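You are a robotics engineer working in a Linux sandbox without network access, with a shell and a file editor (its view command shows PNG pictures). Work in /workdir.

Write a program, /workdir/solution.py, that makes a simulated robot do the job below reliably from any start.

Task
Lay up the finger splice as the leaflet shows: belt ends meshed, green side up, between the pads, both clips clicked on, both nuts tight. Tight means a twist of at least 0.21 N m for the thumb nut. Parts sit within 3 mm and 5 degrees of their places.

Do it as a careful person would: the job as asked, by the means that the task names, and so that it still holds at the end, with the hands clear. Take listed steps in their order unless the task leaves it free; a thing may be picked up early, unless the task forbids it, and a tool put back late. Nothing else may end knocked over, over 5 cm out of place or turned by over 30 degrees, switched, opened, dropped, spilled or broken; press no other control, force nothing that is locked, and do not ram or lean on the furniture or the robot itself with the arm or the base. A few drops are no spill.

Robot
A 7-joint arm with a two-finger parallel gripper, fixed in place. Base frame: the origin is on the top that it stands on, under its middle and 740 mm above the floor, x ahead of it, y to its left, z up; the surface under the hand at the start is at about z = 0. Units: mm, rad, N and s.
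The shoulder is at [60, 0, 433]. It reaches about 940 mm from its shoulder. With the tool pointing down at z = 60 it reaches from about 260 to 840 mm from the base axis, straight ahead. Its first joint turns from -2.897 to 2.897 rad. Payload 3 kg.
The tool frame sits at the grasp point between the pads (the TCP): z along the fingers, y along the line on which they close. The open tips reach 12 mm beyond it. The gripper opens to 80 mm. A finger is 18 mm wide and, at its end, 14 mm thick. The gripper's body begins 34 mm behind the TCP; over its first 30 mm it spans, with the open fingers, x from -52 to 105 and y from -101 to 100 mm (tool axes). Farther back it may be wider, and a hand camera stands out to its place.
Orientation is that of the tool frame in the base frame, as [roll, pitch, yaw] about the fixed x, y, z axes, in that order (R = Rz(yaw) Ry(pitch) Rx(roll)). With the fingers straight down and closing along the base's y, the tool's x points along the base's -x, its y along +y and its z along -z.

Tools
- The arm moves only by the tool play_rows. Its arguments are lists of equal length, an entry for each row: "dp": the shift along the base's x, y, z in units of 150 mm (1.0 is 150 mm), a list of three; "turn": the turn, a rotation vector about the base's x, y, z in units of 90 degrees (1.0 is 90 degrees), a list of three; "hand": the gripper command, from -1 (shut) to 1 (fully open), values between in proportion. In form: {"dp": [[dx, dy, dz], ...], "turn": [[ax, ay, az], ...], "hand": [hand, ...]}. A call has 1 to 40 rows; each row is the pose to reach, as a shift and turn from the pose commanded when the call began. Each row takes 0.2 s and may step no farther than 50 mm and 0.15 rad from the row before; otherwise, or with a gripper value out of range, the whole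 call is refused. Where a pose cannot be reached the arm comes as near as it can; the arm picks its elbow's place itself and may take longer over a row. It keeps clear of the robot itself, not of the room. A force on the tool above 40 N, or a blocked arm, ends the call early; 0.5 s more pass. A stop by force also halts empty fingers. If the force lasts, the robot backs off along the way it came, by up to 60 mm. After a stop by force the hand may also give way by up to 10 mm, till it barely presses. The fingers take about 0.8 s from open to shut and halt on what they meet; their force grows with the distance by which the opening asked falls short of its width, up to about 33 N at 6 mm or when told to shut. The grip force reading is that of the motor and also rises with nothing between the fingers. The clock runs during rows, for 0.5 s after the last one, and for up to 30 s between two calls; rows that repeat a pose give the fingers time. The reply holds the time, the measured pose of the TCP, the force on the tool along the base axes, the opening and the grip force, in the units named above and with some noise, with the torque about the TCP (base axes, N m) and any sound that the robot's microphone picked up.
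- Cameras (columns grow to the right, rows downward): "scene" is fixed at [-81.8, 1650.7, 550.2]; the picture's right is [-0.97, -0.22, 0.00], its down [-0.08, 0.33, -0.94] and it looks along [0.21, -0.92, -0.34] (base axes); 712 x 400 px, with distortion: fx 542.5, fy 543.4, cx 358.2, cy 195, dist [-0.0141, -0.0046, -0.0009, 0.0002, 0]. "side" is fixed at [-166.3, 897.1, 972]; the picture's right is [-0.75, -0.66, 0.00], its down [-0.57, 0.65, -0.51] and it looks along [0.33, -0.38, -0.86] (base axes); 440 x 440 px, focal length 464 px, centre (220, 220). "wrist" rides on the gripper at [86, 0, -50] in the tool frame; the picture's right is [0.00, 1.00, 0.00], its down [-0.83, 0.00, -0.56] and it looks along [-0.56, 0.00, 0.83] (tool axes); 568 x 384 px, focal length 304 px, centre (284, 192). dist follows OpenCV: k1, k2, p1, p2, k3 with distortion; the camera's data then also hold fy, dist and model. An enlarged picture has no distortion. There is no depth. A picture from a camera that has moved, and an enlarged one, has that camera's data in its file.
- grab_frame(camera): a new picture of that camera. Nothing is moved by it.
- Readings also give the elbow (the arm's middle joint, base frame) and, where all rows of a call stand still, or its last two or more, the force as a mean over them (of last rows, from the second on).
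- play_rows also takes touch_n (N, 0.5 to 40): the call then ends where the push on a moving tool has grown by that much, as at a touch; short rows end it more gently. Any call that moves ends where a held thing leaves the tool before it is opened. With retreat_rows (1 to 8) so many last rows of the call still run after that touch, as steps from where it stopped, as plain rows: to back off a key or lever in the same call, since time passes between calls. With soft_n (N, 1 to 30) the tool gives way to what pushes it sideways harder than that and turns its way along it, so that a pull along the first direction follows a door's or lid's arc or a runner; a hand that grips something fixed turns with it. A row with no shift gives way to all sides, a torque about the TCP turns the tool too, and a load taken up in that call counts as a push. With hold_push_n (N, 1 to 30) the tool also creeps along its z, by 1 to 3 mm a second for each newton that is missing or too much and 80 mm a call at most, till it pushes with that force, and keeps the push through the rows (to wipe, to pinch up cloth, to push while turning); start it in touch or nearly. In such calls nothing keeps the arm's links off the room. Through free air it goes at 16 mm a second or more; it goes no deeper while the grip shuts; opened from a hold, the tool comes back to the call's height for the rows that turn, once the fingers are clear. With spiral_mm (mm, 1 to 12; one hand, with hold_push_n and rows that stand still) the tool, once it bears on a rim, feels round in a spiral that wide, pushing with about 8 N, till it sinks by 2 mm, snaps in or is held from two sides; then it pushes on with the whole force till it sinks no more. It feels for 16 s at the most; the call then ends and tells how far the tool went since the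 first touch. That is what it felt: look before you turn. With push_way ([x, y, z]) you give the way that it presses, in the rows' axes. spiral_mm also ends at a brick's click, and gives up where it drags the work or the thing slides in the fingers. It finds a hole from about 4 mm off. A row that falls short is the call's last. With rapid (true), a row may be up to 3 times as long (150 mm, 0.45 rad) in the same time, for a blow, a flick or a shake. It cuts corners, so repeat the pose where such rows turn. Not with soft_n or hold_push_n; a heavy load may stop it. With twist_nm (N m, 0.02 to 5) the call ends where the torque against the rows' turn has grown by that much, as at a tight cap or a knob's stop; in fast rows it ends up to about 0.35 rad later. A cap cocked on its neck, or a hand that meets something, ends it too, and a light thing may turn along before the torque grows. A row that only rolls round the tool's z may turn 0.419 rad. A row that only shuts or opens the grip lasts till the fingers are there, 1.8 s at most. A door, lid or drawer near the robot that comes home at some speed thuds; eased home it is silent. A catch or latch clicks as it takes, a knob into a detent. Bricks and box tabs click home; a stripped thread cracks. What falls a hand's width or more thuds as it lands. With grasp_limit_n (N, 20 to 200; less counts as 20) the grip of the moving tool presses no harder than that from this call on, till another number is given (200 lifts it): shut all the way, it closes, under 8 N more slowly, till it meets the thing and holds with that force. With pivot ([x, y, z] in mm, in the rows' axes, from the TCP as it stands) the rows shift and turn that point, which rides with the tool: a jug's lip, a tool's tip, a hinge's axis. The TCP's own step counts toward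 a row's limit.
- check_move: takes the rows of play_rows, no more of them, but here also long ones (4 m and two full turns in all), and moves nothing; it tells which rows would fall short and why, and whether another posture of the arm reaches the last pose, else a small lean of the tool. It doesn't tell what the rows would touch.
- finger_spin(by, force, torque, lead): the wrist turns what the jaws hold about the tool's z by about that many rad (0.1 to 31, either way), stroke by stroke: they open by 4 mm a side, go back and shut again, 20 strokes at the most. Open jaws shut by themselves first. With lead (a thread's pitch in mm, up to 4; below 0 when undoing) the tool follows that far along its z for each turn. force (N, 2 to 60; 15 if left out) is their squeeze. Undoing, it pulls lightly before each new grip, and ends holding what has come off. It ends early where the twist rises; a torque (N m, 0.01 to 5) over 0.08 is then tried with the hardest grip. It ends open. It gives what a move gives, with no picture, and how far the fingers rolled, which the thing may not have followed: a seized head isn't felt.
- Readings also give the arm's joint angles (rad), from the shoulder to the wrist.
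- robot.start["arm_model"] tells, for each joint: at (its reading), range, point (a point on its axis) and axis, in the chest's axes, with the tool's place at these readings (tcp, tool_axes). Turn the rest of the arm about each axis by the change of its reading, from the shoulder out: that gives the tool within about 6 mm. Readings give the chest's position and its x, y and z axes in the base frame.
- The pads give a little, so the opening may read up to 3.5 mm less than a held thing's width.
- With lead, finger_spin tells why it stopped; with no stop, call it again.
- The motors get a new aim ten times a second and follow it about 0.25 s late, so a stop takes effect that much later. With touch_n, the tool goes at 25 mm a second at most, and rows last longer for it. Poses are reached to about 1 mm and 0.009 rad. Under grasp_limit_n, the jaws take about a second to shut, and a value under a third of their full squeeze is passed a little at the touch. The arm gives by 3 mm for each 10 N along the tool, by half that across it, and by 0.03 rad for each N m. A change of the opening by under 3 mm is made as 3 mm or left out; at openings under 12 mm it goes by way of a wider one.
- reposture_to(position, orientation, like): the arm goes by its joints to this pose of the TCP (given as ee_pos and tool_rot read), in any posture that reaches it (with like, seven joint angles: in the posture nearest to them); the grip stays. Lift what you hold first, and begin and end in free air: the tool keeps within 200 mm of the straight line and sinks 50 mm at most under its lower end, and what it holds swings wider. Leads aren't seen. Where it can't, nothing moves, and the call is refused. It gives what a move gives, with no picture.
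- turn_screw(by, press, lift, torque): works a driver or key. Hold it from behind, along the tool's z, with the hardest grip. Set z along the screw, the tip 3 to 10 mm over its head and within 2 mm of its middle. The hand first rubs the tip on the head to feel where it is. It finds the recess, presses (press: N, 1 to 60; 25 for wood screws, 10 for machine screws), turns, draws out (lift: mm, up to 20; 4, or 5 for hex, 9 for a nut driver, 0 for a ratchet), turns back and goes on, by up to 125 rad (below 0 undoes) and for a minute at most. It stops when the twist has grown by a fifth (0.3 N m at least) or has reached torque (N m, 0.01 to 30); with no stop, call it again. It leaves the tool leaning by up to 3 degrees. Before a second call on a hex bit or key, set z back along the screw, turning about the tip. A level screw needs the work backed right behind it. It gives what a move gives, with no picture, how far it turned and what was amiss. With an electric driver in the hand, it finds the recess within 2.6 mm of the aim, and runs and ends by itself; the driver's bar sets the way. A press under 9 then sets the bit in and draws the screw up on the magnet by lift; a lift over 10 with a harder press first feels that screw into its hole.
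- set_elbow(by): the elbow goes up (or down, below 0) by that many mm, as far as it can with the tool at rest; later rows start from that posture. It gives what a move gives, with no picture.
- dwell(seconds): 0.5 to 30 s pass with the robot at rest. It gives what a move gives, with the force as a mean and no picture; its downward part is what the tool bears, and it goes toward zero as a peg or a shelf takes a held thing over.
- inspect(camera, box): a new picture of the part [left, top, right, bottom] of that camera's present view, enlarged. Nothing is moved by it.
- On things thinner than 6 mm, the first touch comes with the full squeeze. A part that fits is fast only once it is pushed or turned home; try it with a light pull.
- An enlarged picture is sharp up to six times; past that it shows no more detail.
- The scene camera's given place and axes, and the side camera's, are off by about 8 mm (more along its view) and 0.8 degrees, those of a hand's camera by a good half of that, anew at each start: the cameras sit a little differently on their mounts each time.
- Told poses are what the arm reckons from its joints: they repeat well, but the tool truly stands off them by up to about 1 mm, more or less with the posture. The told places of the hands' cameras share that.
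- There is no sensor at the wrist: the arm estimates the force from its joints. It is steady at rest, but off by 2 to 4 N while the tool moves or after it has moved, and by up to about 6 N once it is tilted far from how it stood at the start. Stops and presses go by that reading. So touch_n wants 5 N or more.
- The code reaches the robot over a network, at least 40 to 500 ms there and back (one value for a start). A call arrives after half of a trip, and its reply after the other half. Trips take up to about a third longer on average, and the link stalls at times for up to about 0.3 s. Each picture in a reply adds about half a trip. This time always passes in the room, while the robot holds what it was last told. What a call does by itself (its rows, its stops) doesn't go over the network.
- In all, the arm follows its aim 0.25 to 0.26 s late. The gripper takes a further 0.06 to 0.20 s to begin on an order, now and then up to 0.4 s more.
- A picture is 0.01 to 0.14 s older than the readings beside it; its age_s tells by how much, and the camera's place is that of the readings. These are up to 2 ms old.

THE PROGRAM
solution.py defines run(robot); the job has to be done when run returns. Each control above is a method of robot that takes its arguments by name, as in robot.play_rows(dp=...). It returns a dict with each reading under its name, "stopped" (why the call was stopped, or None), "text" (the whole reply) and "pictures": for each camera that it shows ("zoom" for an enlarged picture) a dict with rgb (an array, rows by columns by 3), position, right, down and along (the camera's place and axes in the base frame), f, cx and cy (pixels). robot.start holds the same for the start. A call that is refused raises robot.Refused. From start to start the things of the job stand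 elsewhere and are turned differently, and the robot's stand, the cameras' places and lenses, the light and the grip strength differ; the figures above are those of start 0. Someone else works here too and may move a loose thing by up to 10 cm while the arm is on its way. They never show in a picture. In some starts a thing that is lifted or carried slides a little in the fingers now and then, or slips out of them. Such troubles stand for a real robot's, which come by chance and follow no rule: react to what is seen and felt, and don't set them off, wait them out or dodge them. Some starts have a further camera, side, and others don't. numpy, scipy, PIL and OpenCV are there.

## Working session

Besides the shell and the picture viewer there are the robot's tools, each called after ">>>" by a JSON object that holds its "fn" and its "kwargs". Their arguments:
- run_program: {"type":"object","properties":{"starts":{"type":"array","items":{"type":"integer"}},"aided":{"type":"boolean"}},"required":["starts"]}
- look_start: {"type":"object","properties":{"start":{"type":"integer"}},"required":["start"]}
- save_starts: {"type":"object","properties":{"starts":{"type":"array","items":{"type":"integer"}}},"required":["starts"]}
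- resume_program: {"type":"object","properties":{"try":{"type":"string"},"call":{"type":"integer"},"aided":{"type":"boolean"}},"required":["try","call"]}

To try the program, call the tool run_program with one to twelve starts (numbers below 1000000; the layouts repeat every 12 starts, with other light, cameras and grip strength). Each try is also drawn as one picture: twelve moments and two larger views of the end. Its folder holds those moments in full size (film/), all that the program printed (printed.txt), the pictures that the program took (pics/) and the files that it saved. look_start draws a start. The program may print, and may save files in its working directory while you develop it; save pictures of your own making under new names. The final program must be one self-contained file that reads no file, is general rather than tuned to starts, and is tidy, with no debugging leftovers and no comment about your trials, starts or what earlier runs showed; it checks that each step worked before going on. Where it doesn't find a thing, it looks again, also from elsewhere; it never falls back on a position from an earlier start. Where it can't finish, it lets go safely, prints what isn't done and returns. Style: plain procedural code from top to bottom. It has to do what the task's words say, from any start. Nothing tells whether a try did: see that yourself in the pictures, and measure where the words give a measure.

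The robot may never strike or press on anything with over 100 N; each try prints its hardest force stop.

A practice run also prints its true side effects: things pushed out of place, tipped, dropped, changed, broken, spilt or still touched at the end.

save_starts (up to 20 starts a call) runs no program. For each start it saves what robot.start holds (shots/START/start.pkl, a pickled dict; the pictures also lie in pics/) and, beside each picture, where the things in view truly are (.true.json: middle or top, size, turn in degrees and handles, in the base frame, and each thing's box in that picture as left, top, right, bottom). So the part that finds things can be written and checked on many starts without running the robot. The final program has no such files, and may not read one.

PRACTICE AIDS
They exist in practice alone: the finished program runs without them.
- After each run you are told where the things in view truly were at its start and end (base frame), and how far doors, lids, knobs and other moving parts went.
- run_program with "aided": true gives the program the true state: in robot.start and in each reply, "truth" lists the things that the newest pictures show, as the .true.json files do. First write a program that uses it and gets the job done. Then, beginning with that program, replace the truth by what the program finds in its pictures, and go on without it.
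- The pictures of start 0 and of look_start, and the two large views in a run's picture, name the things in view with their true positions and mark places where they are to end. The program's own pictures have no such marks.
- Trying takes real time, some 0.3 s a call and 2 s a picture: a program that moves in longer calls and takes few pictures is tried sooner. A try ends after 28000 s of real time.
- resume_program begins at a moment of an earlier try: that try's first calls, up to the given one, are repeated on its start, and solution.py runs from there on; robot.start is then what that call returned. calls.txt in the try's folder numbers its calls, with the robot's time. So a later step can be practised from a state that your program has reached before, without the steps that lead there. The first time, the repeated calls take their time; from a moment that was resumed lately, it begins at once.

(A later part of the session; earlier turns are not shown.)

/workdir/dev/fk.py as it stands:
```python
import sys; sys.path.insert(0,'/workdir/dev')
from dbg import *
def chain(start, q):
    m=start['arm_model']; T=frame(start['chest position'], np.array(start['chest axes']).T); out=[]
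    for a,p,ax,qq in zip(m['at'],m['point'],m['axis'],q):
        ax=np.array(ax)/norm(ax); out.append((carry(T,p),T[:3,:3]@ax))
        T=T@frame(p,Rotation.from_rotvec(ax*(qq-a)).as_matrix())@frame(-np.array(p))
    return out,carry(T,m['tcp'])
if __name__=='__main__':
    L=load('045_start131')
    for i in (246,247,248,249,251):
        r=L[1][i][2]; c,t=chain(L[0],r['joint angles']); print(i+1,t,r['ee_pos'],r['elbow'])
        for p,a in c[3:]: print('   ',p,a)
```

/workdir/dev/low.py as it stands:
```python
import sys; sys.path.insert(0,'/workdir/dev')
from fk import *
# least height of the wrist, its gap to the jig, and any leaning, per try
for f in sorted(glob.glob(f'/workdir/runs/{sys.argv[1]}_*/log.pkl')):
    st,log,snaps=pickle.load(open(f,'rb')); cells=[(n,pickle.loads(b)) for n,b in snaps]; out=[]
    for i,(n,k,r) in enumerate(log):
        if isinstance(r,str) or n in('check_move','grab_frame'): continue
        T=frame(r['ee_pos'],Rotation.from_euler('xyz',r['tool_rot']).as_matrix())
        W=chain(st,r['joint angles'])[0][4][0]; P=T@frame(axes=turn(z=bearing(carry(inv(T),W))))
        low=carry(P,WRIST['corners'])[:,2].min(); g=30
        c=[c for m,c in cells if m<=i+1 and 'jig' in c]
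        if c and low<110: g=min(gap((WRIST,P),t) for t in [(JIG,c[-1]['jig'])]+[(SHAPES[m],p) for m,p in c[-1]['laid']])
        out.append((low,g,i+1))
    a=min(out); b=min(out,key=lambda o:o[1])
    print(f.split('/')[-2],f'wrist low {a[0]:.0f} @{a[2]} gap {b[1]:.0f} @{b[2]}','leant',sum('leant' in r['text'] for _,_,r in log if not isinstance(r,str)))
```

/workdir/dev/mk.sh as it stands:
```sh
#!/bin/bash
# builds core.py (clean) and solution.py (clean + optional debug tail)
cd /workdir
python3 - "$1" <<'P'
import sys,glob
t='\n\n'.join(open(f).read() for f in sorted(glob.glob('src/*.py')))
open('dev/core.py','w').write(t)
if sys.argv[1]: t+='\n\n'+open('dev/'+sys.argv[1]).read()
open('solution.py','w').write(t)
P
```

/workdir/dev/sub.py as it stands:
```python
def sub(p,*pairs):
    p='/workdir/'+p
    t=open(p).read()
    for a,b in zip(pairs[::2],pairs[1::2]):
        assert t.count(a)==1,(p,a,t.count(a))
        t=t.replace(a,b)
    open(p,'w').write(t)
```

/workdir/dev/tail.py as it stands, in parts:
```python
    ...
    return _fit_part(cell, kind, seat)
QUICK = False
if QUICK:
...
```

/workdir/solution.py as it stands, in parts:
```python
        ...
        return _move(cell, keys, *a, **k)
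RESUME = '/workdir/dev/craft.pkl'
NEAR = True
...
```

>>> {"fn": "resume_program", "kwargs": {"try": "055_start163", "call": 371}}

```text
start 163: the program ran to its end; ended at 819 s after 32 calls; force stops 0; side effects: none; picture: runs/078_start163/film.png
truly, at the start (base frame, mm): fingered belt end middle [131.0, 784.0, 17.0], turned -109.0 degrees; silicone pad middle [78.0, 310.0, 5.0], turned -125.0 degrees; fingered belt end middle [201.0, 760.0, 17.0], turned -109.0 degrees; silicone pad middle [192.0, 77.0, 5.0], turned -101.0 degrees; pressure plate middle [372.0, 382.0, 6.0], turned -131.0 degrees; hold-down clip middle [369.0, 687.0, 14.0], turned -95.0 degrees; thumb nut middle [290.0, 155.0, 9.0], turned -4.0 degrees; hold-down clip middle [432.0, 738.0, 9.0], turned -81.0 degrees; thumb nut middle [414.0, 133.0, 9.0], turned -124.0 degrees; leaflet middle [567.0, 419.0, 133.0], turned -87.0 degrees
truly, at the end (base frame, mm): fingered belt end middle [230.0, 385.0, 28.0], turned 90.0 degrees; silicone pad middle [229.0, 451.0, 21.0], turned -90.0 degrees; fingered belt end middle [230.0, 517.0, 28.0], turned -90.0 degrees; silicone pad middle [229.0, 450.0, 36.0], turned -90.0 degrees; pressure plate middle [229.0, 450.0, 47.0], turned -90.0 degrees; hold-down clip middle [230.0, 328.0, 46.0], turned -90.0 degrees; thumb nut middle [336.0, 349.0, 13.0], turned -122.0 degrees; hold-down clip middle [230.0, 572.0, 46.0], turned 90.0 degrees; thumb nut middle [278.0, 450.0, 69.0], turned -8.0 degrees; leaflet middle [567.0, 419.0, 133.0], turned -87.0 degrees; belt rest middle [169.0, 781.0, 7.0], turned -109.0 degrees
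The splice is laid up.
```

```bash
cd /workdir; cut -c1-220 runs/078*/trace.txt | head -16
```

```text
[4 748s] find_near nut near [324.  349.6  12. ] -> [323.7 349.7  12.7][   0.    46.9 -120.6] in jig [-101.   -93.9   13.2][  0.1  46.9 149.3] off [110.03  62.4 ] 
[4 748s] STEP 7 nut
[4 748s] choose_grasp nut None (8.7s)
[8 767s]   ! play_rows stopped in row 7: TOUCH [0.8, 0.2, 1.7]
[10 773s] slide_free [348.7 349.7  12.7][   0.    46.9 -120.6] tool [348.8 349.3  99.1][-179.9    0.1 -179.9] 
[12 781s] tidy_arm done 
[16 787s] find_near nut near [348.66 349.72  12.66] -> [335.6 349.4  12. ][  0.   44.5 -58.5] in jig [-101.4 -105.8   12.5][  -0.1   44.5 -148.7] off [115.2   62.41] 
[17 787s] choose_grasp nut polar [378.48  20.59  16.49   0.01   0.01 -15.87] w 29.5 open 52 cost 0.0 final True 
[19 794s] look_again True [414.  132.6   9. ][0.  0.  4.7] 
[22 800s] grip True opening 29.3 held [-0.4 -0.5  7.8][-179.9    0.1  180. ] 
[24 802s] check_hold True [-0.9  0.1  8.1][-179.9   -0.4  180. ] sup 0.78 
[28 810s] check_hold True [-0.9  0.1  8.1][-179.9   -0.4  180. ] sup 0.70 
[29 812s]   ! play_rows stopped in row 8: TOUCH [-1.3, 1.0, -0.1]
[29 812s] lower nut 7.6 [-0.31  0.57  7.62 -0.27  0.1   0.32] 
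[31 817s] fit_part =========== nut done (12.4s)
```

```bash
cd /workdir; dev/mk.sh; cp -r src dev/src_078; awk 'length>120' solution.py; python3 -m pyflakes solution.py 2>&1 | head; diff -r dev/src_058 src; grep -n -i -E "start [0-9]|trial|debug|earlier|runs|open\(|pickle|truth" solution.py; wc -l solution.py
```

```text
python3.13: No module named pyflakes
diff -r dev/src_058/a_geometry.py src/a_geometry.py
175a176,177
> # The rails of the belt rest, about the middle between the two belt ends that lie on it.
> BELT_REST = shape([slab(x - 5, x + 5, -65, 65, -16.5, -2.5) for x in (-56, 38)], 5)
diff -r dev/src_058/c_arm.py src/c_arm.py
122a123,130
> def push(cell, force, goal=None, **options):
>     """Presses along the fingers with this force for a moment, and then on the way to a goal. Gives the reply's text."""
>     poses = [cell['aim']] * 10 + ([] if goal is None else spaced([cell['aim'], goal], 3))
>     reply = note(cell, cell['robot'].play_rows(**as_rows(cell, poses), hold_push_n=force, **options))
>     cell['aim'] = cell['tool']
>     return reply['text']
> 
> 
185c193,194
<     return fixtures(cell) + [(SHAPES[part['kind']], part['pose']) for part in cell['loose'] if part is not but]
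---
>     loose = [(SHAPES[part['kind']], part['pose']) for part in cell['loose'] if part is not but]
>     return fixtures(cell) + cell['low'] + loose
diff -r dev/src_058/d_survey.py src/d_survey.py
81a82,87
> def place_belt_rest(cell):
>     belts = [part['pose'] for part in cell['loose'] if part['kind'] == 'belt']
>     if len(belts) == 2 and abs(apart(*belts) - 74) < 5:
>         cell['low'] = [(BELT_REST, nudge(belts[0], offset(belts[1], belts[0]) / 2))]
> 
> 
110a117
>     place_belt_rest(cell)
diff -r dev/src_058/e_plan.py src/e_plan.py
9c9
<              *(((x, 0, 0), 1, 40, 12) for x in (38, -62)),
---
>              *(((x, 0, 0), 1, 40, 12) for x in (38, -62, 60, -74)),
76c76,77
<     """The widest of a few openings with which the hand can come down on its own part and leave again, or None."""
---
>     """The widest of a few openings with which the hand can come down on its own part, shut and leave; or None."""
>     tightest = round(grasp['width'] * (0.6 if grasp['rough'] else 1))
83c84,85
<             return opening if wrist_is_clear(wrist_poses(grasp['tool'])[:1], things) else None
---
>             if all(is_clear((hand_shape(less), grasp['tool']), things, -0.5) for less in range(tightest, opening, 24)):
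>                 return opening if wrist_is_clear(wrist_poses(grasp['tool'])[:1], things) else None
184c186,189
<     """Pairs of tool poses between which the shut fingers, pressing on a part, slide it to where it can be grasped."""
---
>     """Pairs of tool poses between which the shut fingers, pressing on a part, slide it to where it can be grasped.
> 
>     A part that leans on something comes to lie flat on the way, and the fingers sink with it.
>     """
186,187c191,194
<     top = np.r_[pose[:2, 3], carry(pose, SHAPES[kind]['corners'])[:, 2].max()]
<     presses = [backed(frame(top, heading(yaw, pitch)), 12) for yaw in range(0, 360, 30) for pitch in (0, -25, 25)]
---
>     flat = levelled(kind, pose)
>     top, flat_top = (carry(lying, SHAPES[kind]['corners'])[:, 2].max() for lying in (pose, flat))
>     presses = [backed(frame((*pose[:2, 3], top), heading(yaw, pitch)), 12)
>                for yaw in range(0, 360, 30) for pitch in (0, -25, 25)]
194c201
<             later = sorted(grasps(kind, shifts[1] @ pose), key=lambda grasp: grasp['cost'])[:10]
---
>             later = sorted(grasps(kind, shifts[1] @ flat), key=lambda grasp: grasp['cost'])[:10]
196a204
>                 path = shifts + [raised(shifts[0], flat_top - top)]
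198c206
<                          if all(is_clear((hand_shape(0), shift @ tool), things, 4) for shift in shifts))
---
>                          if all(is_clear((hand_shape(0), shift @ tool), things, 4) for shift in path))
diff -r dev/src_058/f_job.py src/f_job.py
88c88
<     """Presses lightly on a part that is hemmed in, and slides it out."""
---
>     """Slides a part that is hemmed in out under a light press; a firm one would jam it."""
94,96c94
<                 sunk = cell['aim'][2, 3] - start[2, 3] - 2.5
<                 move(cell, [raised(start, sunk)], 2.5)
<                 move(cell, [raised(end, sunk)], 5, touch_n=16)
---
>                 push(cell, 5, raised(end, cell['aim'][2, 3] - start[2, 3]), touch_n=20)
135,137c133,140
<         if least < cell['opening'] < most:
<             cell['held'] = dict(kind=part['kind'], pose=inv(cell['tool']) @ grasp['pose'], width=grasp['width'],
<                                 origin=tool)
---
>         # A hand that was pushed aside has caught something that is fixed.
>         if least < cell['opening'] < most and spacing(cell['tool'], tool) < 5:
>             pose, width = grasp['pose'], grasp['width']
>             if part['kind'] == 'belt' and width > 8 > cell['opening']:
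>                 # The fingers have stood a leaning belt on its edge.
>                 roll = np.copysign(90, part['pose'][2, 1] * pose[2, 2])
>                 pose, width = raised(pose @ frame(axes=turn(x=roll)), 17.5), 5
>             cell['held'] = dict(kind=part['kind'], pose=inv(cell['tool']) @ pose, width=width, origin=tool)
269,275d271
< def push(cell, force, **options):
<     """Presses along the fingers with this force for a moment. Gives the reply's text."""
<     reply = note(cell, cell['robot'].play_rows(**as_rows(cell, [cell['aim']] * 10), hold_push_n=force, **options))
<     cell['aim'] = cell['tool']
<     return reply['text']
< 
< 
408c404
<     cell = dict(robot=robot, hand=1.0, held=None, loose=[], laid=[], tall=[(STAND, np.eye(4))],
---
>     cell = dict(robot=robot, hand=1.0, held=None, loose=[], laid=[], low=[], tall=[(STAND, np.eye(4))],
516:        trials = []
522:            trials.append((merit.max(), yaw, frame(shift) @ pose))
523:        first = max(trials)
524:        guesses += [first] + sorted(trial for trial in trials if abs(wrap(trial[1] - first[1])) > 135)[-1:]
1650 solution.py
```

```bash
cd /workdir; python3 - <<'E'
import sys; sys.path.insert(0,'/workdir/dev')
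from sub import sub
sub('src/f_job.py','''    """Slides a part that is hemmed in out under a light press; a firm one would jam it."""''','''    """Presses lightly on a part that is hemmed in, and slides it out."""''')
E
dev/mk.sh; cp src/* dev/src_078/; cp solution.py dev/final_candidate.py; tail -5 solution.py
```

```text
            cell['wanted'].remove(kind)
        print('The splice is laid up.')
    except (RuntimeError, robot.Refused) as trouble:
        print(f'Stopped: {trouble}. Not done:', ', '.join(name for name, _, _ in STEPS[len(cell['laid']):]))
    withdraw(cell)
```

>>> {"fn": "run_program", "kwargs": {"starts": [168,169,170,171,172,173,174,175,176,177,178,179]}}

```text
start 168: the program ran to its end; ended at 756 s after 252 calls; force stops 0; side effects: none; picture: runs/079_start168/film.png
truly, at the start (base frame, mm): fingered belt end middle [119.0, 717.0, 17.0], turned -51.0 degrees; silicone pad middle [131.0, 269.0, 5.0], turned -39.0 degrees; fingered belt end middle [176.0, 763.0, 17.0], turned -51.0 degrees; silicone pad middle [242.0, 49.0, 5.0], turned 158.0 degrees; pressure plate middle [376.0, -34.0, 6.0], turned 65.0 degrees; hold-down clip middle [363.0, 694.0, 14.0], turned -77.0 degrees; thumb nut middle [379.0, 233.0, 9.0], turned -58.0 degrees; hold-down clip middle [348.0, 619.0, 14.0], turned -118.0 degrees; thumb nut middle [274.0, 154.0, 9.0], turned -57.0 degrees; belt rest middle [142.0, 747.0, 7.0], turned -51.0 degrees
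truly, at the end (base frame, mm): fingered belt end middle [230.0, 517.0, 28.0], turned -90.0 degrees; silicone pad middle [230.0, 451.0, 21.0], turned -90.0 degrees; fingered belt end middle [230.0, 384.0, 28.0], turned 90.0 degrees; silicone pad middle [230.0, 450.0, 36.0], turned -90.0 degrees; pressure plate middle [230.0, 450.0, 47.0], turned -90.0 degrees; hold-down clip middle [230.0, 572.0, 46.0], turned -90.0 degrees; thumb nut middle [278.0, 450.0, 62.0], turned 40.0 degrees; hold-down clip middle [230.0, 328.0, 46.0], turned -90.0 degrees; thumb nut middle [182.0, 450.0, 62.0], turned 39.0 degrees; leaflet middle [567.0, 428.0, 133.0], turned -101.0 degrees; belt rest middle [143.0, 748.0, 7.0], turned -51.0 degrees
The splice is laid up.

start 169: the program ran to its end; ended at 886 s after 345 calls; force stops 0; side effects: none; picture: runs/079_start169/film.png
truly, at the start (base frame, mm): fingered belt end middle [616.0, 545.0, 17.0], turned -102.0 degrees; silicone pad middle [287.0, 198.0, 5.0], turned -92.0 degrees; fingered belt end middle [688.0, 529.0, 17.0], turned -102.0 degrees; silicone pad middle [319.0, 9.0, 5.0], turned -107.0 degrees; pressure plate middle [568.0, 98.0, 6.0], turned 14.0 degrees; hold-down clip middle [726.0, 391.0, 9.0], turned 33.0 degrees; thumb nut middle [459.0, -42.0, 9.0], turned -121.0 degrees; hold-down clip middle [726.0, 276.0, 9.0], turned -24.0 degrees; thumb nut middle [415.0, -88.0, 9.0], turned -151.0 degrees; leaflet middle [739.0, -7.0, 133.0], turned -136.0 degrees
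truly, at the end (base frame, mm): fingered belt end middle [528.0, 273.0, 28.0], turned -135.0 degrees; silicone pad middle [481.0, 227.0, 21.0], turned 45.0 degrees; fingered belt end middle [434.0, 179.0, 28.0], turned 45.0 degrees; silicone pad middle [481.0, 226.0, 36.0], turned 45.0 degrees; pressure plate middle [481.0, 227.0, 47.0], turned 45.0 degrees; hold-down clip middle [567.0, 312.0, 46.0], turned -135.0 degrees; thumb nut middle [515.0, 192.0, 62.0], turned -74.0 degrees; hold-down clip middle [395.0, 140.0, 46.0], turned 45.0 degrees; thumb nut middle [447.0, 260.0, 62.0], turned -94.0 degrees; leaflet middle [739.0, -7.0, 133.0], turned -136.0 degrees
The splice is laid up.

start 170: the program ran to its end; ended at 1194 s after 408 calls; force stops 0; side effects: none; picture: runs/079_start170/film.png
truly, at the start (base frame, mm): fingered belt end middle [559.0, 470.0, 17.0], turned -121.0 degrees; silicone pad middle [239.0, 20.0, 5.0], turned -132.0 degrees; fingered belt end middle [622.0, 432.0, 17.0], turned -121.0 degrees; silicone pad middle [277.0, -66.0, 5.0], turned -153.0 degrees; pressure plate middle [258.0, -286.0, 6.0], turned -25.0 degrees; hold-down clip middle [709.0, 267.0, 9.0], turned -134.0 degrees; thumb nut middle [320.0, -137.0, 9.0], turned 162.0 degrees; hold-down clip middle [834.0, 274.0, 14.0], turned -135.0 degrees; thumb nut middle [229.0, -123.0, 9.0], turned -108.0 degrees
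truly, at the end (base frame, mm): fingered belt end middle [434.0, 109.0, 28.0], turned 45.0 degrees; silicone pad middle [481.0, 155.0, 21.0], turned 45.0 degrees; fingered belt end middle [528.0, 202.0, 28.0], turned -135.0 degrees; silicone pad middle [481.0, 156.0, 36.0], turned 45.0 degrees; pressure plate middle [481.0, 155.0, 47.0], turned 45.0 degrees; hold-down clip middle [395.0, 69.0, 46.0], turned 45.0 degrees; thumb nut middle [515.0, 122.0, 62.0], turned -173.0 degrees; hold-down clip middle [567.0, 242.0, 46.0], turned -135.0 degrees; thumb nut middle [447.0, 189.0, 62.0], turned 93.0 degrees; leaflet middle [641.0, -87.0, 133.0], turned -146.0 degrees; belt rest middle [595.0, 459.0, 7.0], turned -121.0 degrees
The pad slipped out of the fingers; looking for it.
The nut slipped out of the fingers; looking for it.
The nut slipped out of the fingers; looking for it.
The splice is laid up.

start 171: the program ran to its end; ended at 1066 s after 350 calls; force stops 0; side effects: none; picture: runs/079_start171/film.png
truly, at the start (base frame, mm): fingered belt end middle [681.0, 431.0, 17.0], turned -141.0 degrees; silicone pad middle [244.0, 128.0, 5.0], turned -162.0 degrees; fingered belt end middle [727.0, 373.0, 17.0], turned -141.0 degrees; silicone pad middle [187.0, -52.0, 5.0], turned -128.0 degrees; pressure plate middle [435.0, -66.0, 6.0], turned 161.0 degrees; hold-down clip middle [681.0, 221.0, 9.0], turned 45.0 degrees; thumb nut middle [353.0, -21.0, 9.0], turned -142.0 degrees; hold-down clip middle [807.0, 302.0, 9.0], turned -80.0 degrees; thumb nut middle [308.0, -50.0, 9.0], turned -165.0 degrees; leaflet middle [668.0, -120.0, 133.0], turned -140.0 degrees; roll of belting middle [311.0, -495.0, 20.0], turned 45.0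 degrees
truly, at the end (base frame, mm): fingered belt end middle [435.0, 109.0, 28.0], turned 45.0 degrees; silicone pad middle [481.0, 155.0, 21.0], turned 45.0 degrees; fingered belt end middle [528.0, 202.0, 28.0], turned -135.0 degrees; silicone pad middle [481.0, 156.0, 36.0], turned 45.0 degrees; pressure plate middle [481.0, 156.0, 47.0], turned -135.0 degrees; hold-down clip middle [395.0, 69.0, 46.0], turned 45.0 degrees; thumb nut middle [515.0, 122.0, 62.0], turned 145.0 degrees; hold-down clip middle [567.0, 242.0, 46.0], turned 45.0 degrees; thumb nut middle [447.0, 189.0, 62.0], turned -124.0 degrees; leaflet middle [668.0, -120.0, 133.0], turned -140.0 degrees; belt rest middle [711.0, 407.0, 7.0], turned -141.0 degrees
The splice is laid up.

start 172: the program ran to its end; ended at 848 s after 310 calls; force stops 0; side effects: none; picture: runs/079_start172/film.png
truly, at the start (base frame, mm): fingered belt end middle [585.0, 331.0, 17.0], turned -146.0 degrees; silicone pad middle [256.0, -143.0, 5.0], turned -110.0 degrees; fingered belt end middle [626.0, 269.0, 17.0], turned -146.0 degrees; silicone pad middle [137.0, -175.0, 5.0], turned -143.0 degrees; pressure plate middle [445.0, -78.0, 6.0], turned -75.0 degrees; hold-down clip middle [623.0, 47.0, 9.0], turned -34.0 degrees; thumb nut middle [334.0, -225.0, 9.0], turned -170.0 degrees; hold-down clip middle [820.0, 270.0, 9.0], turned 16.0 degrees; thumb nut middle [186.0, -212.0, 9.0], turned 158.0 degrees; belt rest middle [613.0, 305.0, 7.0], turned -146.0 degrees
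truly, at the end (base frame, mm): fingered belt end middle [364.0, 38.0, 28.0], turned 45.0 degrees; silicone pad middle [411.0, 85.0, 21.0], turned -135.0 degrees; fingered belt end middle [457.0, 132.0, 28.0], turned -135.0 degrees; silicone pad middle [411.0, 85.0, 36.0], turned -134.0 degrees; pressure plate middle [410.0, 85.0, 47.0], turned 45.0 degrees; hold-down clip middle [324.0, -1.0, 46.0], turned 45.0 degrees; thumb nut middle [444.0, 51.0, 62.0], turned -144.0 degrees; hold-down clip middle [496.0, 171.0, 46.0], turned 45.0 degrees; thumb nut middle [376.0, 119.0, 62.0], turned -147.0 degrees; belt rest middle [613.0, 304.0, 7.0], turned -146.0 degrees
The splice is laid up.

start 173: the program ran to its end; ended at 1068 s after 337 calls; force stops 0; side effects: none; picture: runs/079_start173/film.png
truly, at the start (base frame, mm): fingered belt end middle [608.0, 409.0, 17.0], turned -108.0 degrees; silicone pad middle [193.0, 31.0, 5.0], turned -14.0 degrees; fingered belt end middle [679.0, 386.0, 17.0], turned -108.0 degrees; silicone pad middle [225.0, -55.0, 5.0], turned -113.0 degrees; pressure plate middle [540.0, -26.0, 6.0], turned 155.0 degrees; hold-down clip middle [775.0, 190.0, 9.0], turned 50.0 degrees; thumb nut middle [311.0, -67.0, 9.0], turned -105.0 degrees; hold-down clip middle [818.0, 344.0, 9.0], turned -46.0 degrees; thumb nut middle [243.0, -138.0, 9.0], turned -168.0 degrees; leaflet middle [757.0, -61.0, 133.0], turned -134.0 degrees; belt rest middle [646.0, 406.0, 7.0], turned -108.0 degrees
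truly, at the end (base frame, mm): fingered belt end middle [528.0, 203.0, 28.0], turned -135.0 degrees; silicone pad middle [481.0, 156.0, 21.0], turned 45.0 degrees; fingered belt end middle [434.0, 109.0, 28.0], turned 45.0 degrees; silicone pad middle [481.0, 156.0, 36.0], turned -135.0 degrees; pressure plate middle [481.0, 156.0, 47.0], turned -135.0 degrees; hold-down clip middle [395.0, 69.0, 46.0], turned 45.0 degrees; thumb nut middle [515.0, 122.0, 62.0], turned 155.0 degrees; hold-down clip middle [567.0, 242.0, 46.0], turned 45.0 degrees; thumb nut middle [447.0, 189.0, 62.0], turned -110.0 degrees; belt rest middle [647.0, 406.0, 7.0], turned -108.0 degrees; leaflet middle [757.0, -61.0, 133.0], turned -134.0 degrees
The splice is laid up.

start 174: the program ran to its end; ended at 908 s after 306 calls; force stops 0; side effects: none; picture: runs/079_start174/film.png
truly, at the start (base frame, mm): fingered belt end middle [598.0, 355.0, 17.0], turned -154.0 degrees; silicone pad middle [191.0, 23.0, 5.0], turned -119.0 degrees; fingered belt end middle [630.0, 288.0, 17.0], turned -154.0 degrees; silicone pad middle [143.0, -133.0, 5.0], turned 68.0 degrees; pressure plate middle [464.0, -50.0, 6.0], turned 30.0 degrees; hold-down clip middle [576.0, 98.0, 14.0], turned -158.0 degrees; thumb nut middle [244.0, -213.0, 9.0], turned -133.0 degrees; hold-down clip middle [680.0, 125.0, 9.0], turned 108.0 degrees; thumb nut middle [98.0, -221.0, 9.0], turned 137.0 degrees; leaflet middle [612.0, -234.0, 133.0], turned -135.0 degrees
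truly, at the end (base frame, mm): fingered belt end middle [364.0, 38.0, 28.0], turned 45.0 degrees; silicone pad middle [410.0, 85.0, 21.0], turned 45.0 degrees; fingered belt end middle [457.0, 132.0, 28.0], turned -135.0 degrees; silicone pad middle [410.0, 85.0, 36.0], turned -135.0 degrees; pressure plate middle [410.0, 85.0, 47.0], turned 45.0 degrees; hold-down clip middle [324.0, -1.0, 46.0], turned -135.0 degrees; thumb nut middle [444.0, 51.0, 62.0], turned -144.0 degrees; hold-down clip middle [496.0, 171.0, 46.0], turned 45.0 degrees; thumb nut middle [376.0, 119.0, 62.0], turned 2.0 degrees; belt rest middle [622.0, 325.0, 7.0], turned -154.0 degrees; leaflet middle [612.0, -234.0, 133.0], turned -135.0 degrees
The splice is laid up.

start 175: the program ran to its end; ended at 1073 s after 413 calls; force stops 0; side effects: none; picture: runs/079_start175/film.png
truly, at the start (base frame, mm): fingered belt end middle [131.0, 784.0, 17.0], turned -109.0 degrees; silicone pad middle [78.0, 310.0, 5.0], turned -125.0 degrees; fingered belt end middle [201.0, 760.0, 17.0], turned -109.0 degrees; silicone pad middle [192.0, 77.0, 5.0], turned -101.0 degrees; pressure plate middle [372.0, 381.0, 6.0], turned -131.0 degrees; hold-down clip middle [369.0, 687.0, 14.0], turned -95.0 degrees; thumb nut middle [290.0, 155.0, 9.0], turned -4.0 degrees; hold-down clip middle [432.0, 738.0, 9.0], turned -81.0 degrees; thumb nut middle [414.0, 132.0, 9.0], turned -124.0 degrees
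truly, at the end (base frame, mm): fingered belt end middle [230.0, 384.0, 28.0], turned 90.0 degrees; silicone pad middle [230.0, 450.0, 21.0], turned -90.0 degrees; fingered belt end middle [230.0, 517.0, 28.0], turned -90.0 degrees; silicone pad middle [230.0, 450.0, 36.0], turned -90.0 degrees; pressure plate middle [230.0, 450.0, 47.0], turned -90.0 degrees; hold-down clip middle [230.0, 328.0, 46.0], turned 90.0 degrees; thumb nut middle [278.0, 450.0, 62.0], turned 49.0 degrees; hold-down clip middle [230.0, 572.0, 46.0], turned 90.0 degrees; thumb nut middle [182.0, 450.0, 62.0], turned -26.0 degrees; leaflet middle [567.0, 419.0, 133.0], turned -87.0 degrees; belt rest middle [169.0, 781.0, 7.0], turned -109.0 degrees
The belt slipped out of the fingers; looking for it.
The clip slipped out of the fingers; looking for it.
The clip slipped out of the fingers; looking for it.
The clip slipped out of the fingers; looking for it.
The clip slipped out of the fingers; looking for it.
The nut slipped out of the fingers; looking for it.
The splice is laid up.

start 176: the program ran to its end; ended at 864 s after 286 calls; force stops 0; side effects: none; picture: runs/079_start176/film.png
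truly, at the start (base frame, mm): fingered belt end middle [590.0, 573.0, 17.0], turned -111.0 degrees; silicone pad middle [268.0, 228.0, 5.0], turned -96.0 degrees; fingered belt end middle [659.0, 547.0, 17.0], turned -111.0 degrees; silicone pad middle [186.0, 142.0, 5.0], turned -155.0 degrees; pressure plate middle [508.0, 109.0, 6.0], turned -106.0 degrees; hold-down clip middle [633.0, 301.0, 14.0], turned -136.0 degrees; thumb nut middle [375.0, -5.0, 9.0], turned -123.0 degrees; hold-down clip middle [715.0, 413.0, 9.0], turned -94.0 degrees; thumb nut middle [281.0, 13.0, 9.0], turned -167.0 degrees
truly, at the end (base frame, mm): fingered belt end middle [528.0, 344.0, 28.0], turned -135.0 degrees; silicone pad middle [481.0, 297.0, 21.0], turned 45.0 degrees; fingered belt end middle [435.0, 251.0, 28.0], turned 45.0 degrees; silicone pad middle [480.0, 297.0, 36.0], turned 45.0 degrees; pressure plate middle [481.0, 297.0, 47.0], turned -135.0 degrees; hold-down clip middle [395.0, 211.0, 46.0], turned -135.0 degrees; thumb nut middle [515.0, 263.0, 62.0], turned -167.0 degrees; hold-down clip middle [567.0, 383.0, 46.0], turned 45.0 degrees; thumb nut middle [447.0, 331.0, 62.0], turned -124.0 degrees; belt rest middle [628.0, 568.0, 7.0], turned -111.0 degrees; leaflet middle [785.0, 97.0, 133.0], turned -133.0 degrees
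The splice is laid up.

start 177: the program ran to its end; ended at 913 s after 307 calls; force stops 0; side effects: none; picture: runs/079_start177/film.png
truly, at the start (base frame, mm): fingered belt end middle [757.0, -105.0, 17.0], turned -146.0 degrees; silicone pad middle [230.0, -246.0, 5.0], turned -151.0 degrees; fingered belt end middle [799.0, -166.0, 17.0], turned -146.0 degrees; silicone pad middle [144.0, -150.0, 5.0], turned -54.0 degrees; pressure plate middle [374.0, -372.0, 6.0], turned -110.0 degrees; hold-down clip middle [687.0, -305.0, 14.0], turned -158.0 degrees; thumb nut middle [152.0, -337.0, 9.0], turned -151.0 degrees; hold-down clip middle [714.0, -389.0, 9.0], turned 61.0 degrees; thumb nut middle [119.0, -271.0, 9.0], turned -162.0 degrees; leaflet middle [428.0, -561.0, 133.0], turned 175.0 degrees
truly, at the end (base frame, mm): fingered belt end middle [516.0, -230.0, 28.0], turned -180.0 degrees; silicone pad middle [450.0, -230.0, 21.0], turned 0.0 degrees; fingered belt end middle [384.0, -230.0, 28.0], turned 0.0 degrees; silicone pad middle [450.0, -230.0, 36.0], turned 0.0 degrees; pressure plate middle [450.0, -230.0, 47.0], turned 0.0 degrees; hold-down clip middle [328.0, -230.0, 46.0], turned 180.0 degrees; thumb nut middle [450.0, -278.0, 62.0], turned -68.0 degrees; hold-down clip middle [572.0, -230.0, 46.0], turned 0.0 degrees; thumb nut middle [450.0, -182.0, 62.0], turned 163.0 degrees; leaflet middle [428.0, -561.0, 133.0], turned 175.0 degrees; belt rest middle [785.0, -129.0, 7.0], turned -146.0 degrees
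The pad slipped out of the fingers; looking for it.
The nut slipped out of the fingers; looking for it.
The nut slipped out of the fingers; looking for it.
The splice is laid up.

start 178: the program ran to its end; ended at 1038 s after 350 calls; force stops 1, the hardest at 40 N; side effects: none; picture: runs/079_start178/film.png
truly, at the start (base frame, mm): fingered belt end middle [591.0, 470.0, 17.0], turned -124.0 degrees; silicone pad middle [319.0, 153.0, 5.0], turned -168.0 degrees; fingered belt end middle [652.0, 428.0, 17.0], turned -124.0 degrees; silicone pad middle [211.0, 109.0, 5.0], turned -139.0 degrees; pressure plate middle [521.0, -31.0, 6.0], turned 115.0 degrees; hold-down clip middle [766.0, 171.0, 9.0], turned -77.0 degrees; thumb nut middle [354.0, -172.0, 9.0], turned -146.0 degrees; hold-down clip middle [840.0, 309.0, 9.0], turned 50.0 degrees; thumb nut middle [238.0, -109.0, 9.0], turned -149.0 degrees; belt rest middle [626.0, 457.0, 7.0], turned -124.0 degrees
truly, at the end (base frame, mm): fingered belt end middle [434.0, 109.0, 28.0], turned 45.0 degrees; silicone pad middle [481.0, 155.0, 21.0], turned -135.0 degrees; fingered belt end middle [528.0, 202.0, 28.0], turned -135.0 degrees; silicone pad middle [481.0, 156.0, 36.0], turned 45.0 degrees; pressure plate middle [481.0, 156.0, 47.0], turned -135.0 degrees; hold-down clip middle [395.0, 69.0, 46.0], turned 45.0 degrees; thumb nut middle [515.0, 122.0, 62.0], turned -124.0 degrees; hold-down clip middle [567.0, 242.0, 46.0], turned 45.0 degrees; thumb nut middle [447.0, 189.0, 62.0], turned -127.0 degrees; belt rest middle [627.0, 456.0, 7.0], turned -124.0 degrees; leaflet middle [747.0, -70.0, 133.0], turned -132.0 degrees
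The splice is laid up.

start 179: the program ran to its end; ended at 1023 s after 326 calls; force stops 0; side effects: none; picture: runs/079_start179/film.png
truly, at the start (base frame, mm): fingered belt end middle [758.0, -187.0, 17.0], turned 177.0 degrees; silicone pad middle [219.0, -228.0, 5.0], turned 107.0 degrees; fingered belt end middle [754.0, -261.0, 17.0], turned 177.0 degrees; silicone pad middle [64.0, -331.0, 5.0], turned 171.0 degrees; pressure plate middle [271.0, -24.0, 6.0], turned -109.0 degrees; hold-down clip middle [674.0, -435.0, 14.0], turned 167.0 degrees; thumb nut middle [233.0, -297.0, 9.0], turned 177.0 degrees; hold-down clip middle [767.0, -414.0, 9.0], turned 30.0 degrees; thumb nut middle [5.0, -230.0, 9.0], turned -7.0 degrees; leaflet middle [378.0, -494.0, 133.0], turned -170.0 degrees
truly, at the end (base frame, mm): fingered belt end middle [384.0, -230.0, 28.0], turned 0.0 degrees; silicone pad middle [450.0, -230.0, 21.0], turned -180.0 degrees; fingered belt end middle [516.0, -230.0, 28.0], turned -180.0 degrees; silicone pad middle [450.0, -230.0, 36.0], turned 0.0 degrees; pressure plate middle [450.0, -230.0, 47.0], turned 0.0 degrees; hold-down clip middle [328.0, -230.0, 46.0], turned 0.0 degrees; thumb nut middle [450.0, -278.0, 62.0], turned -133.0 degrees; hold-down clip middle [572.0, -230.0, 46.0], turned 0.0 degrees; thumb nut middle [450.0, -182.0, 62.0], turned 1.0 degrees; leaflet middle [378.0, -494.0, 133.0], turned -170.0 degrees; belt rest middle [765.0, -226.0, 7.0], turned 177.0 degrees
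The pad slipped out of the fingers; looking for it.
The splice is laid up.
```

```bash
cd /workdir; ls runs/079_start178 runs/079_start178/film; cat runs/079_start178/printed.txt; python3 - <<'E'
from PIL import Image
import glob
print(Image.open('/workdir/runs/079_start178/film.png').size)
ims=[]
for s in range(168,180):
    f=sorted(glob.glob(f'/workdir/runs/079_start{s}/pics/*wrist*.png'))[-1]
    ims.append(Image.open(f).convert('RGB'))
W,H=ims[0].size
m=Image.new('RGB',(W*3,H*4))
for i,im in enumerate(ims): m.paste(im,(W*(i%3),H*(i//3)))
m.save('/workdir/pics/m.png')
E
```

```text
runs/079_start178:
calls.txt
film
film.png
pics
printed.txt
solution.py

runs/079_start178/film:
00_0s.png
01_23s.png
02_76s.png
03_102s.png
04_152s.png
05_199s.png
06_279s.png
07_354s.png
08_487s.png
09_637s.png
10_947s.png
11_1038s.png
The splice is laid up.
(1280, 1000)
```

View /workdir/pics/m.png

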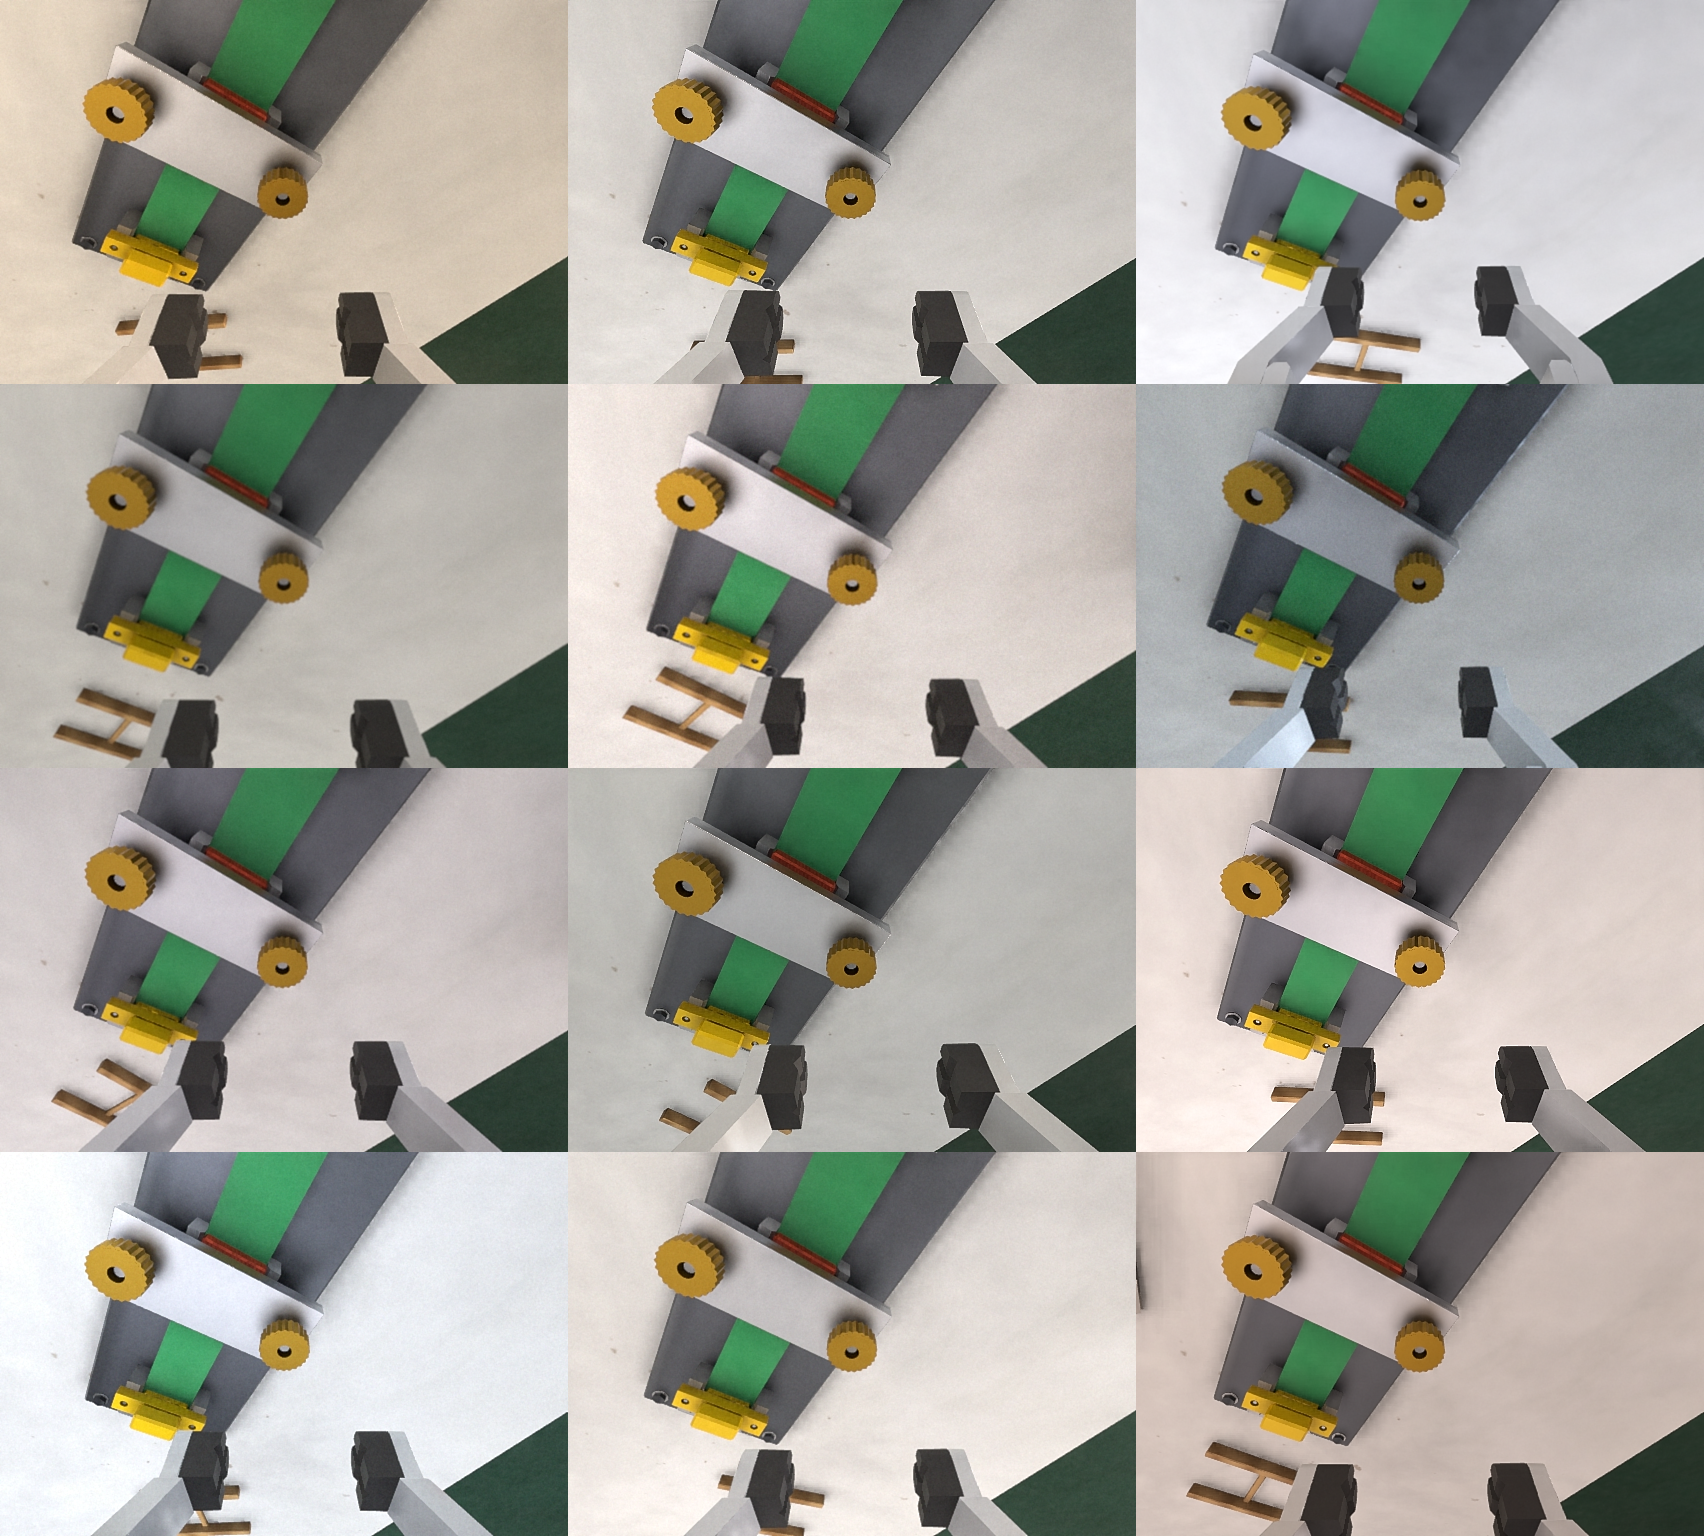

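View /workdir/runs/079_start178/film.png

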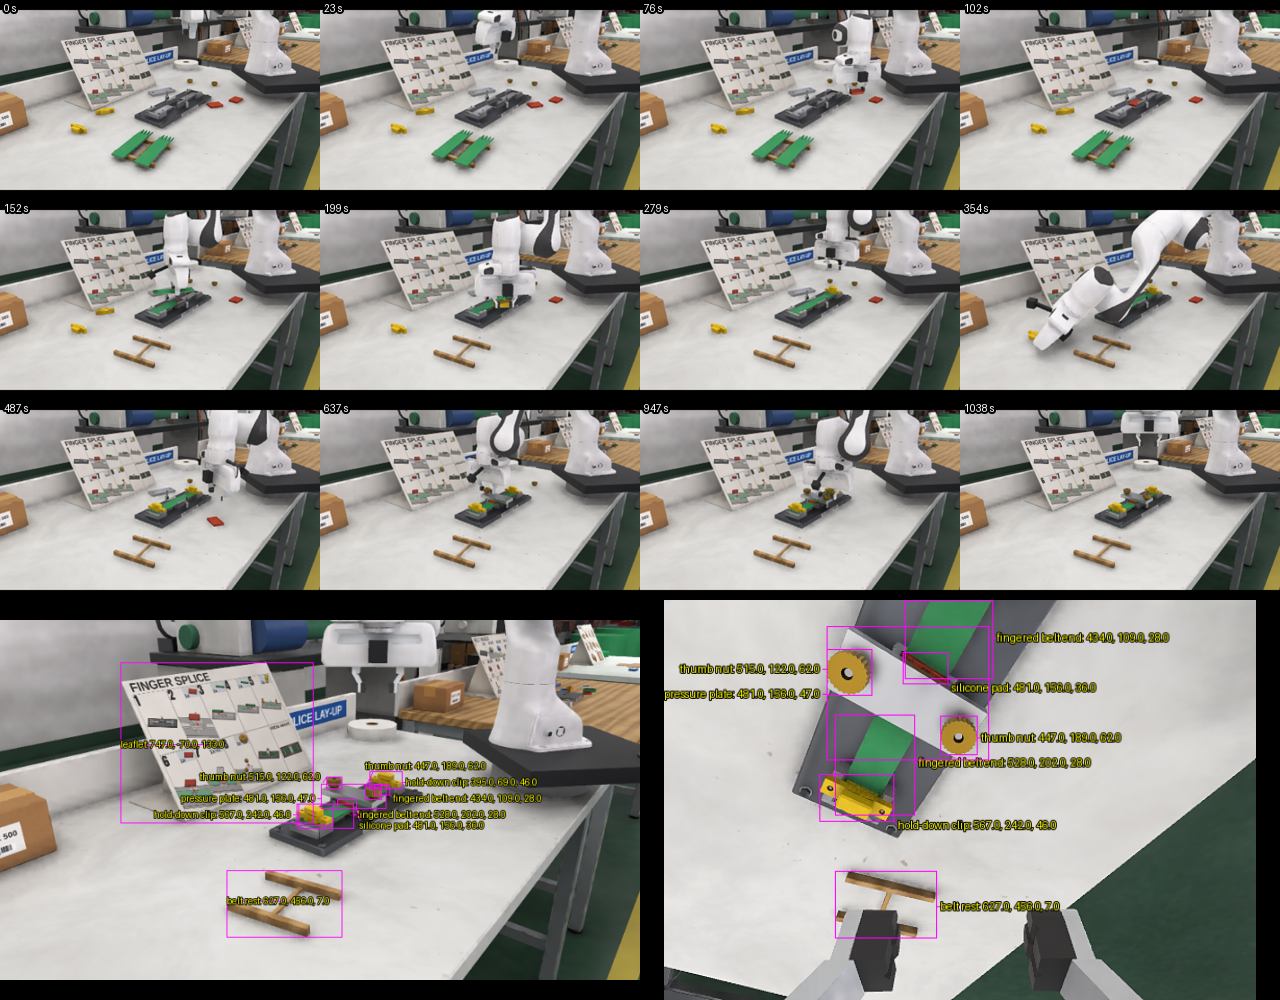

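```bash
cd /workdir; dev/mk.sh tail.py; sed -i 's/^QUICK = False/QUICK = True/' solution.py
```

```text
(no output)
```

>>> {"fn": "run_program", "kwargs": {"starts": [178]}}

```text
start 178: the program ran to its end; ended at 608 s after 293 calls; force stops 0; side effects: none; picture: runs/080_start178/film.png
truly, at the start (base frame, mm): fingered belt end middle [591.0, 470.0, 17.0], turned -124.0 degrees; silicone pad middle [319.0, 153.0, 5.0], turned -168.0 degrees; fingered belt end middle [652.0, 428.0, 17.0], turned -124.0 degrees; silicone pad middle [211.0, 109.0, 5.0], turned -139.0 degrees; pressure plate middle [521.0, -31.0, 6.0], turned 115.0 degrees; hold-down clip middle [766.0, 171.0, 9.0], turned -77.0 degrees; thumb nut middle [354.0, -172.0, 9.0], turned -146.0 degrees; hold-down clip middle [840.0, 309.0, 9.0], turned 50.0 degrees; thumb nut middle [238.0, -109.0, 9.0], turned -149.0 degrees; belt rest middle [626.0, 457.0, 7.0], turned -124.0 degrees
truly, at the end (base frame, mm): fingered belt end middle [434.0, 109.0, 28.0], turned 45.0 degrees; silicone pad middle [481.0, 156.0, 21.0], turned -135.0 degrees; fingered belt end middle [528.0, 202.0, 28.0], turned -135.0 degrees; silicone pad middle [481.0, 155.0, 36.0], turned 45.0 degrees; pressure plate middle [481.0, 156.0, 47.0], turned -135.0 degrees; hold-down clip middle [395.0, 69.0, 46.0], turned 45.0 degrees; thumb nut middle [515.0, 122.0, 69.0], turned -101.0 degrees; hold-down clip middle [567.0, 242.0, 46.0], turned 45.0 degrees; thumb nut middle [447.0, 189.0, 69.0], turned -102.0 degrees; belt rest middle [626.0, 457.0, 7.0], turned -124.0 degrees; leaflet middle [747.0, -70.0, 133.0], turned -132.0 degrees
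The splice is laid up.
```

```bash
cd /workdir; cp dev/final_candidate.py solution.py; grep -B8 -A8 "passed its limit" runs/080*/trace.txt | cut -c1-250; python3 dev/low.py 080
```

```text
080_start178 wrist low 76 @164 gap 30 @1 leant 0
```

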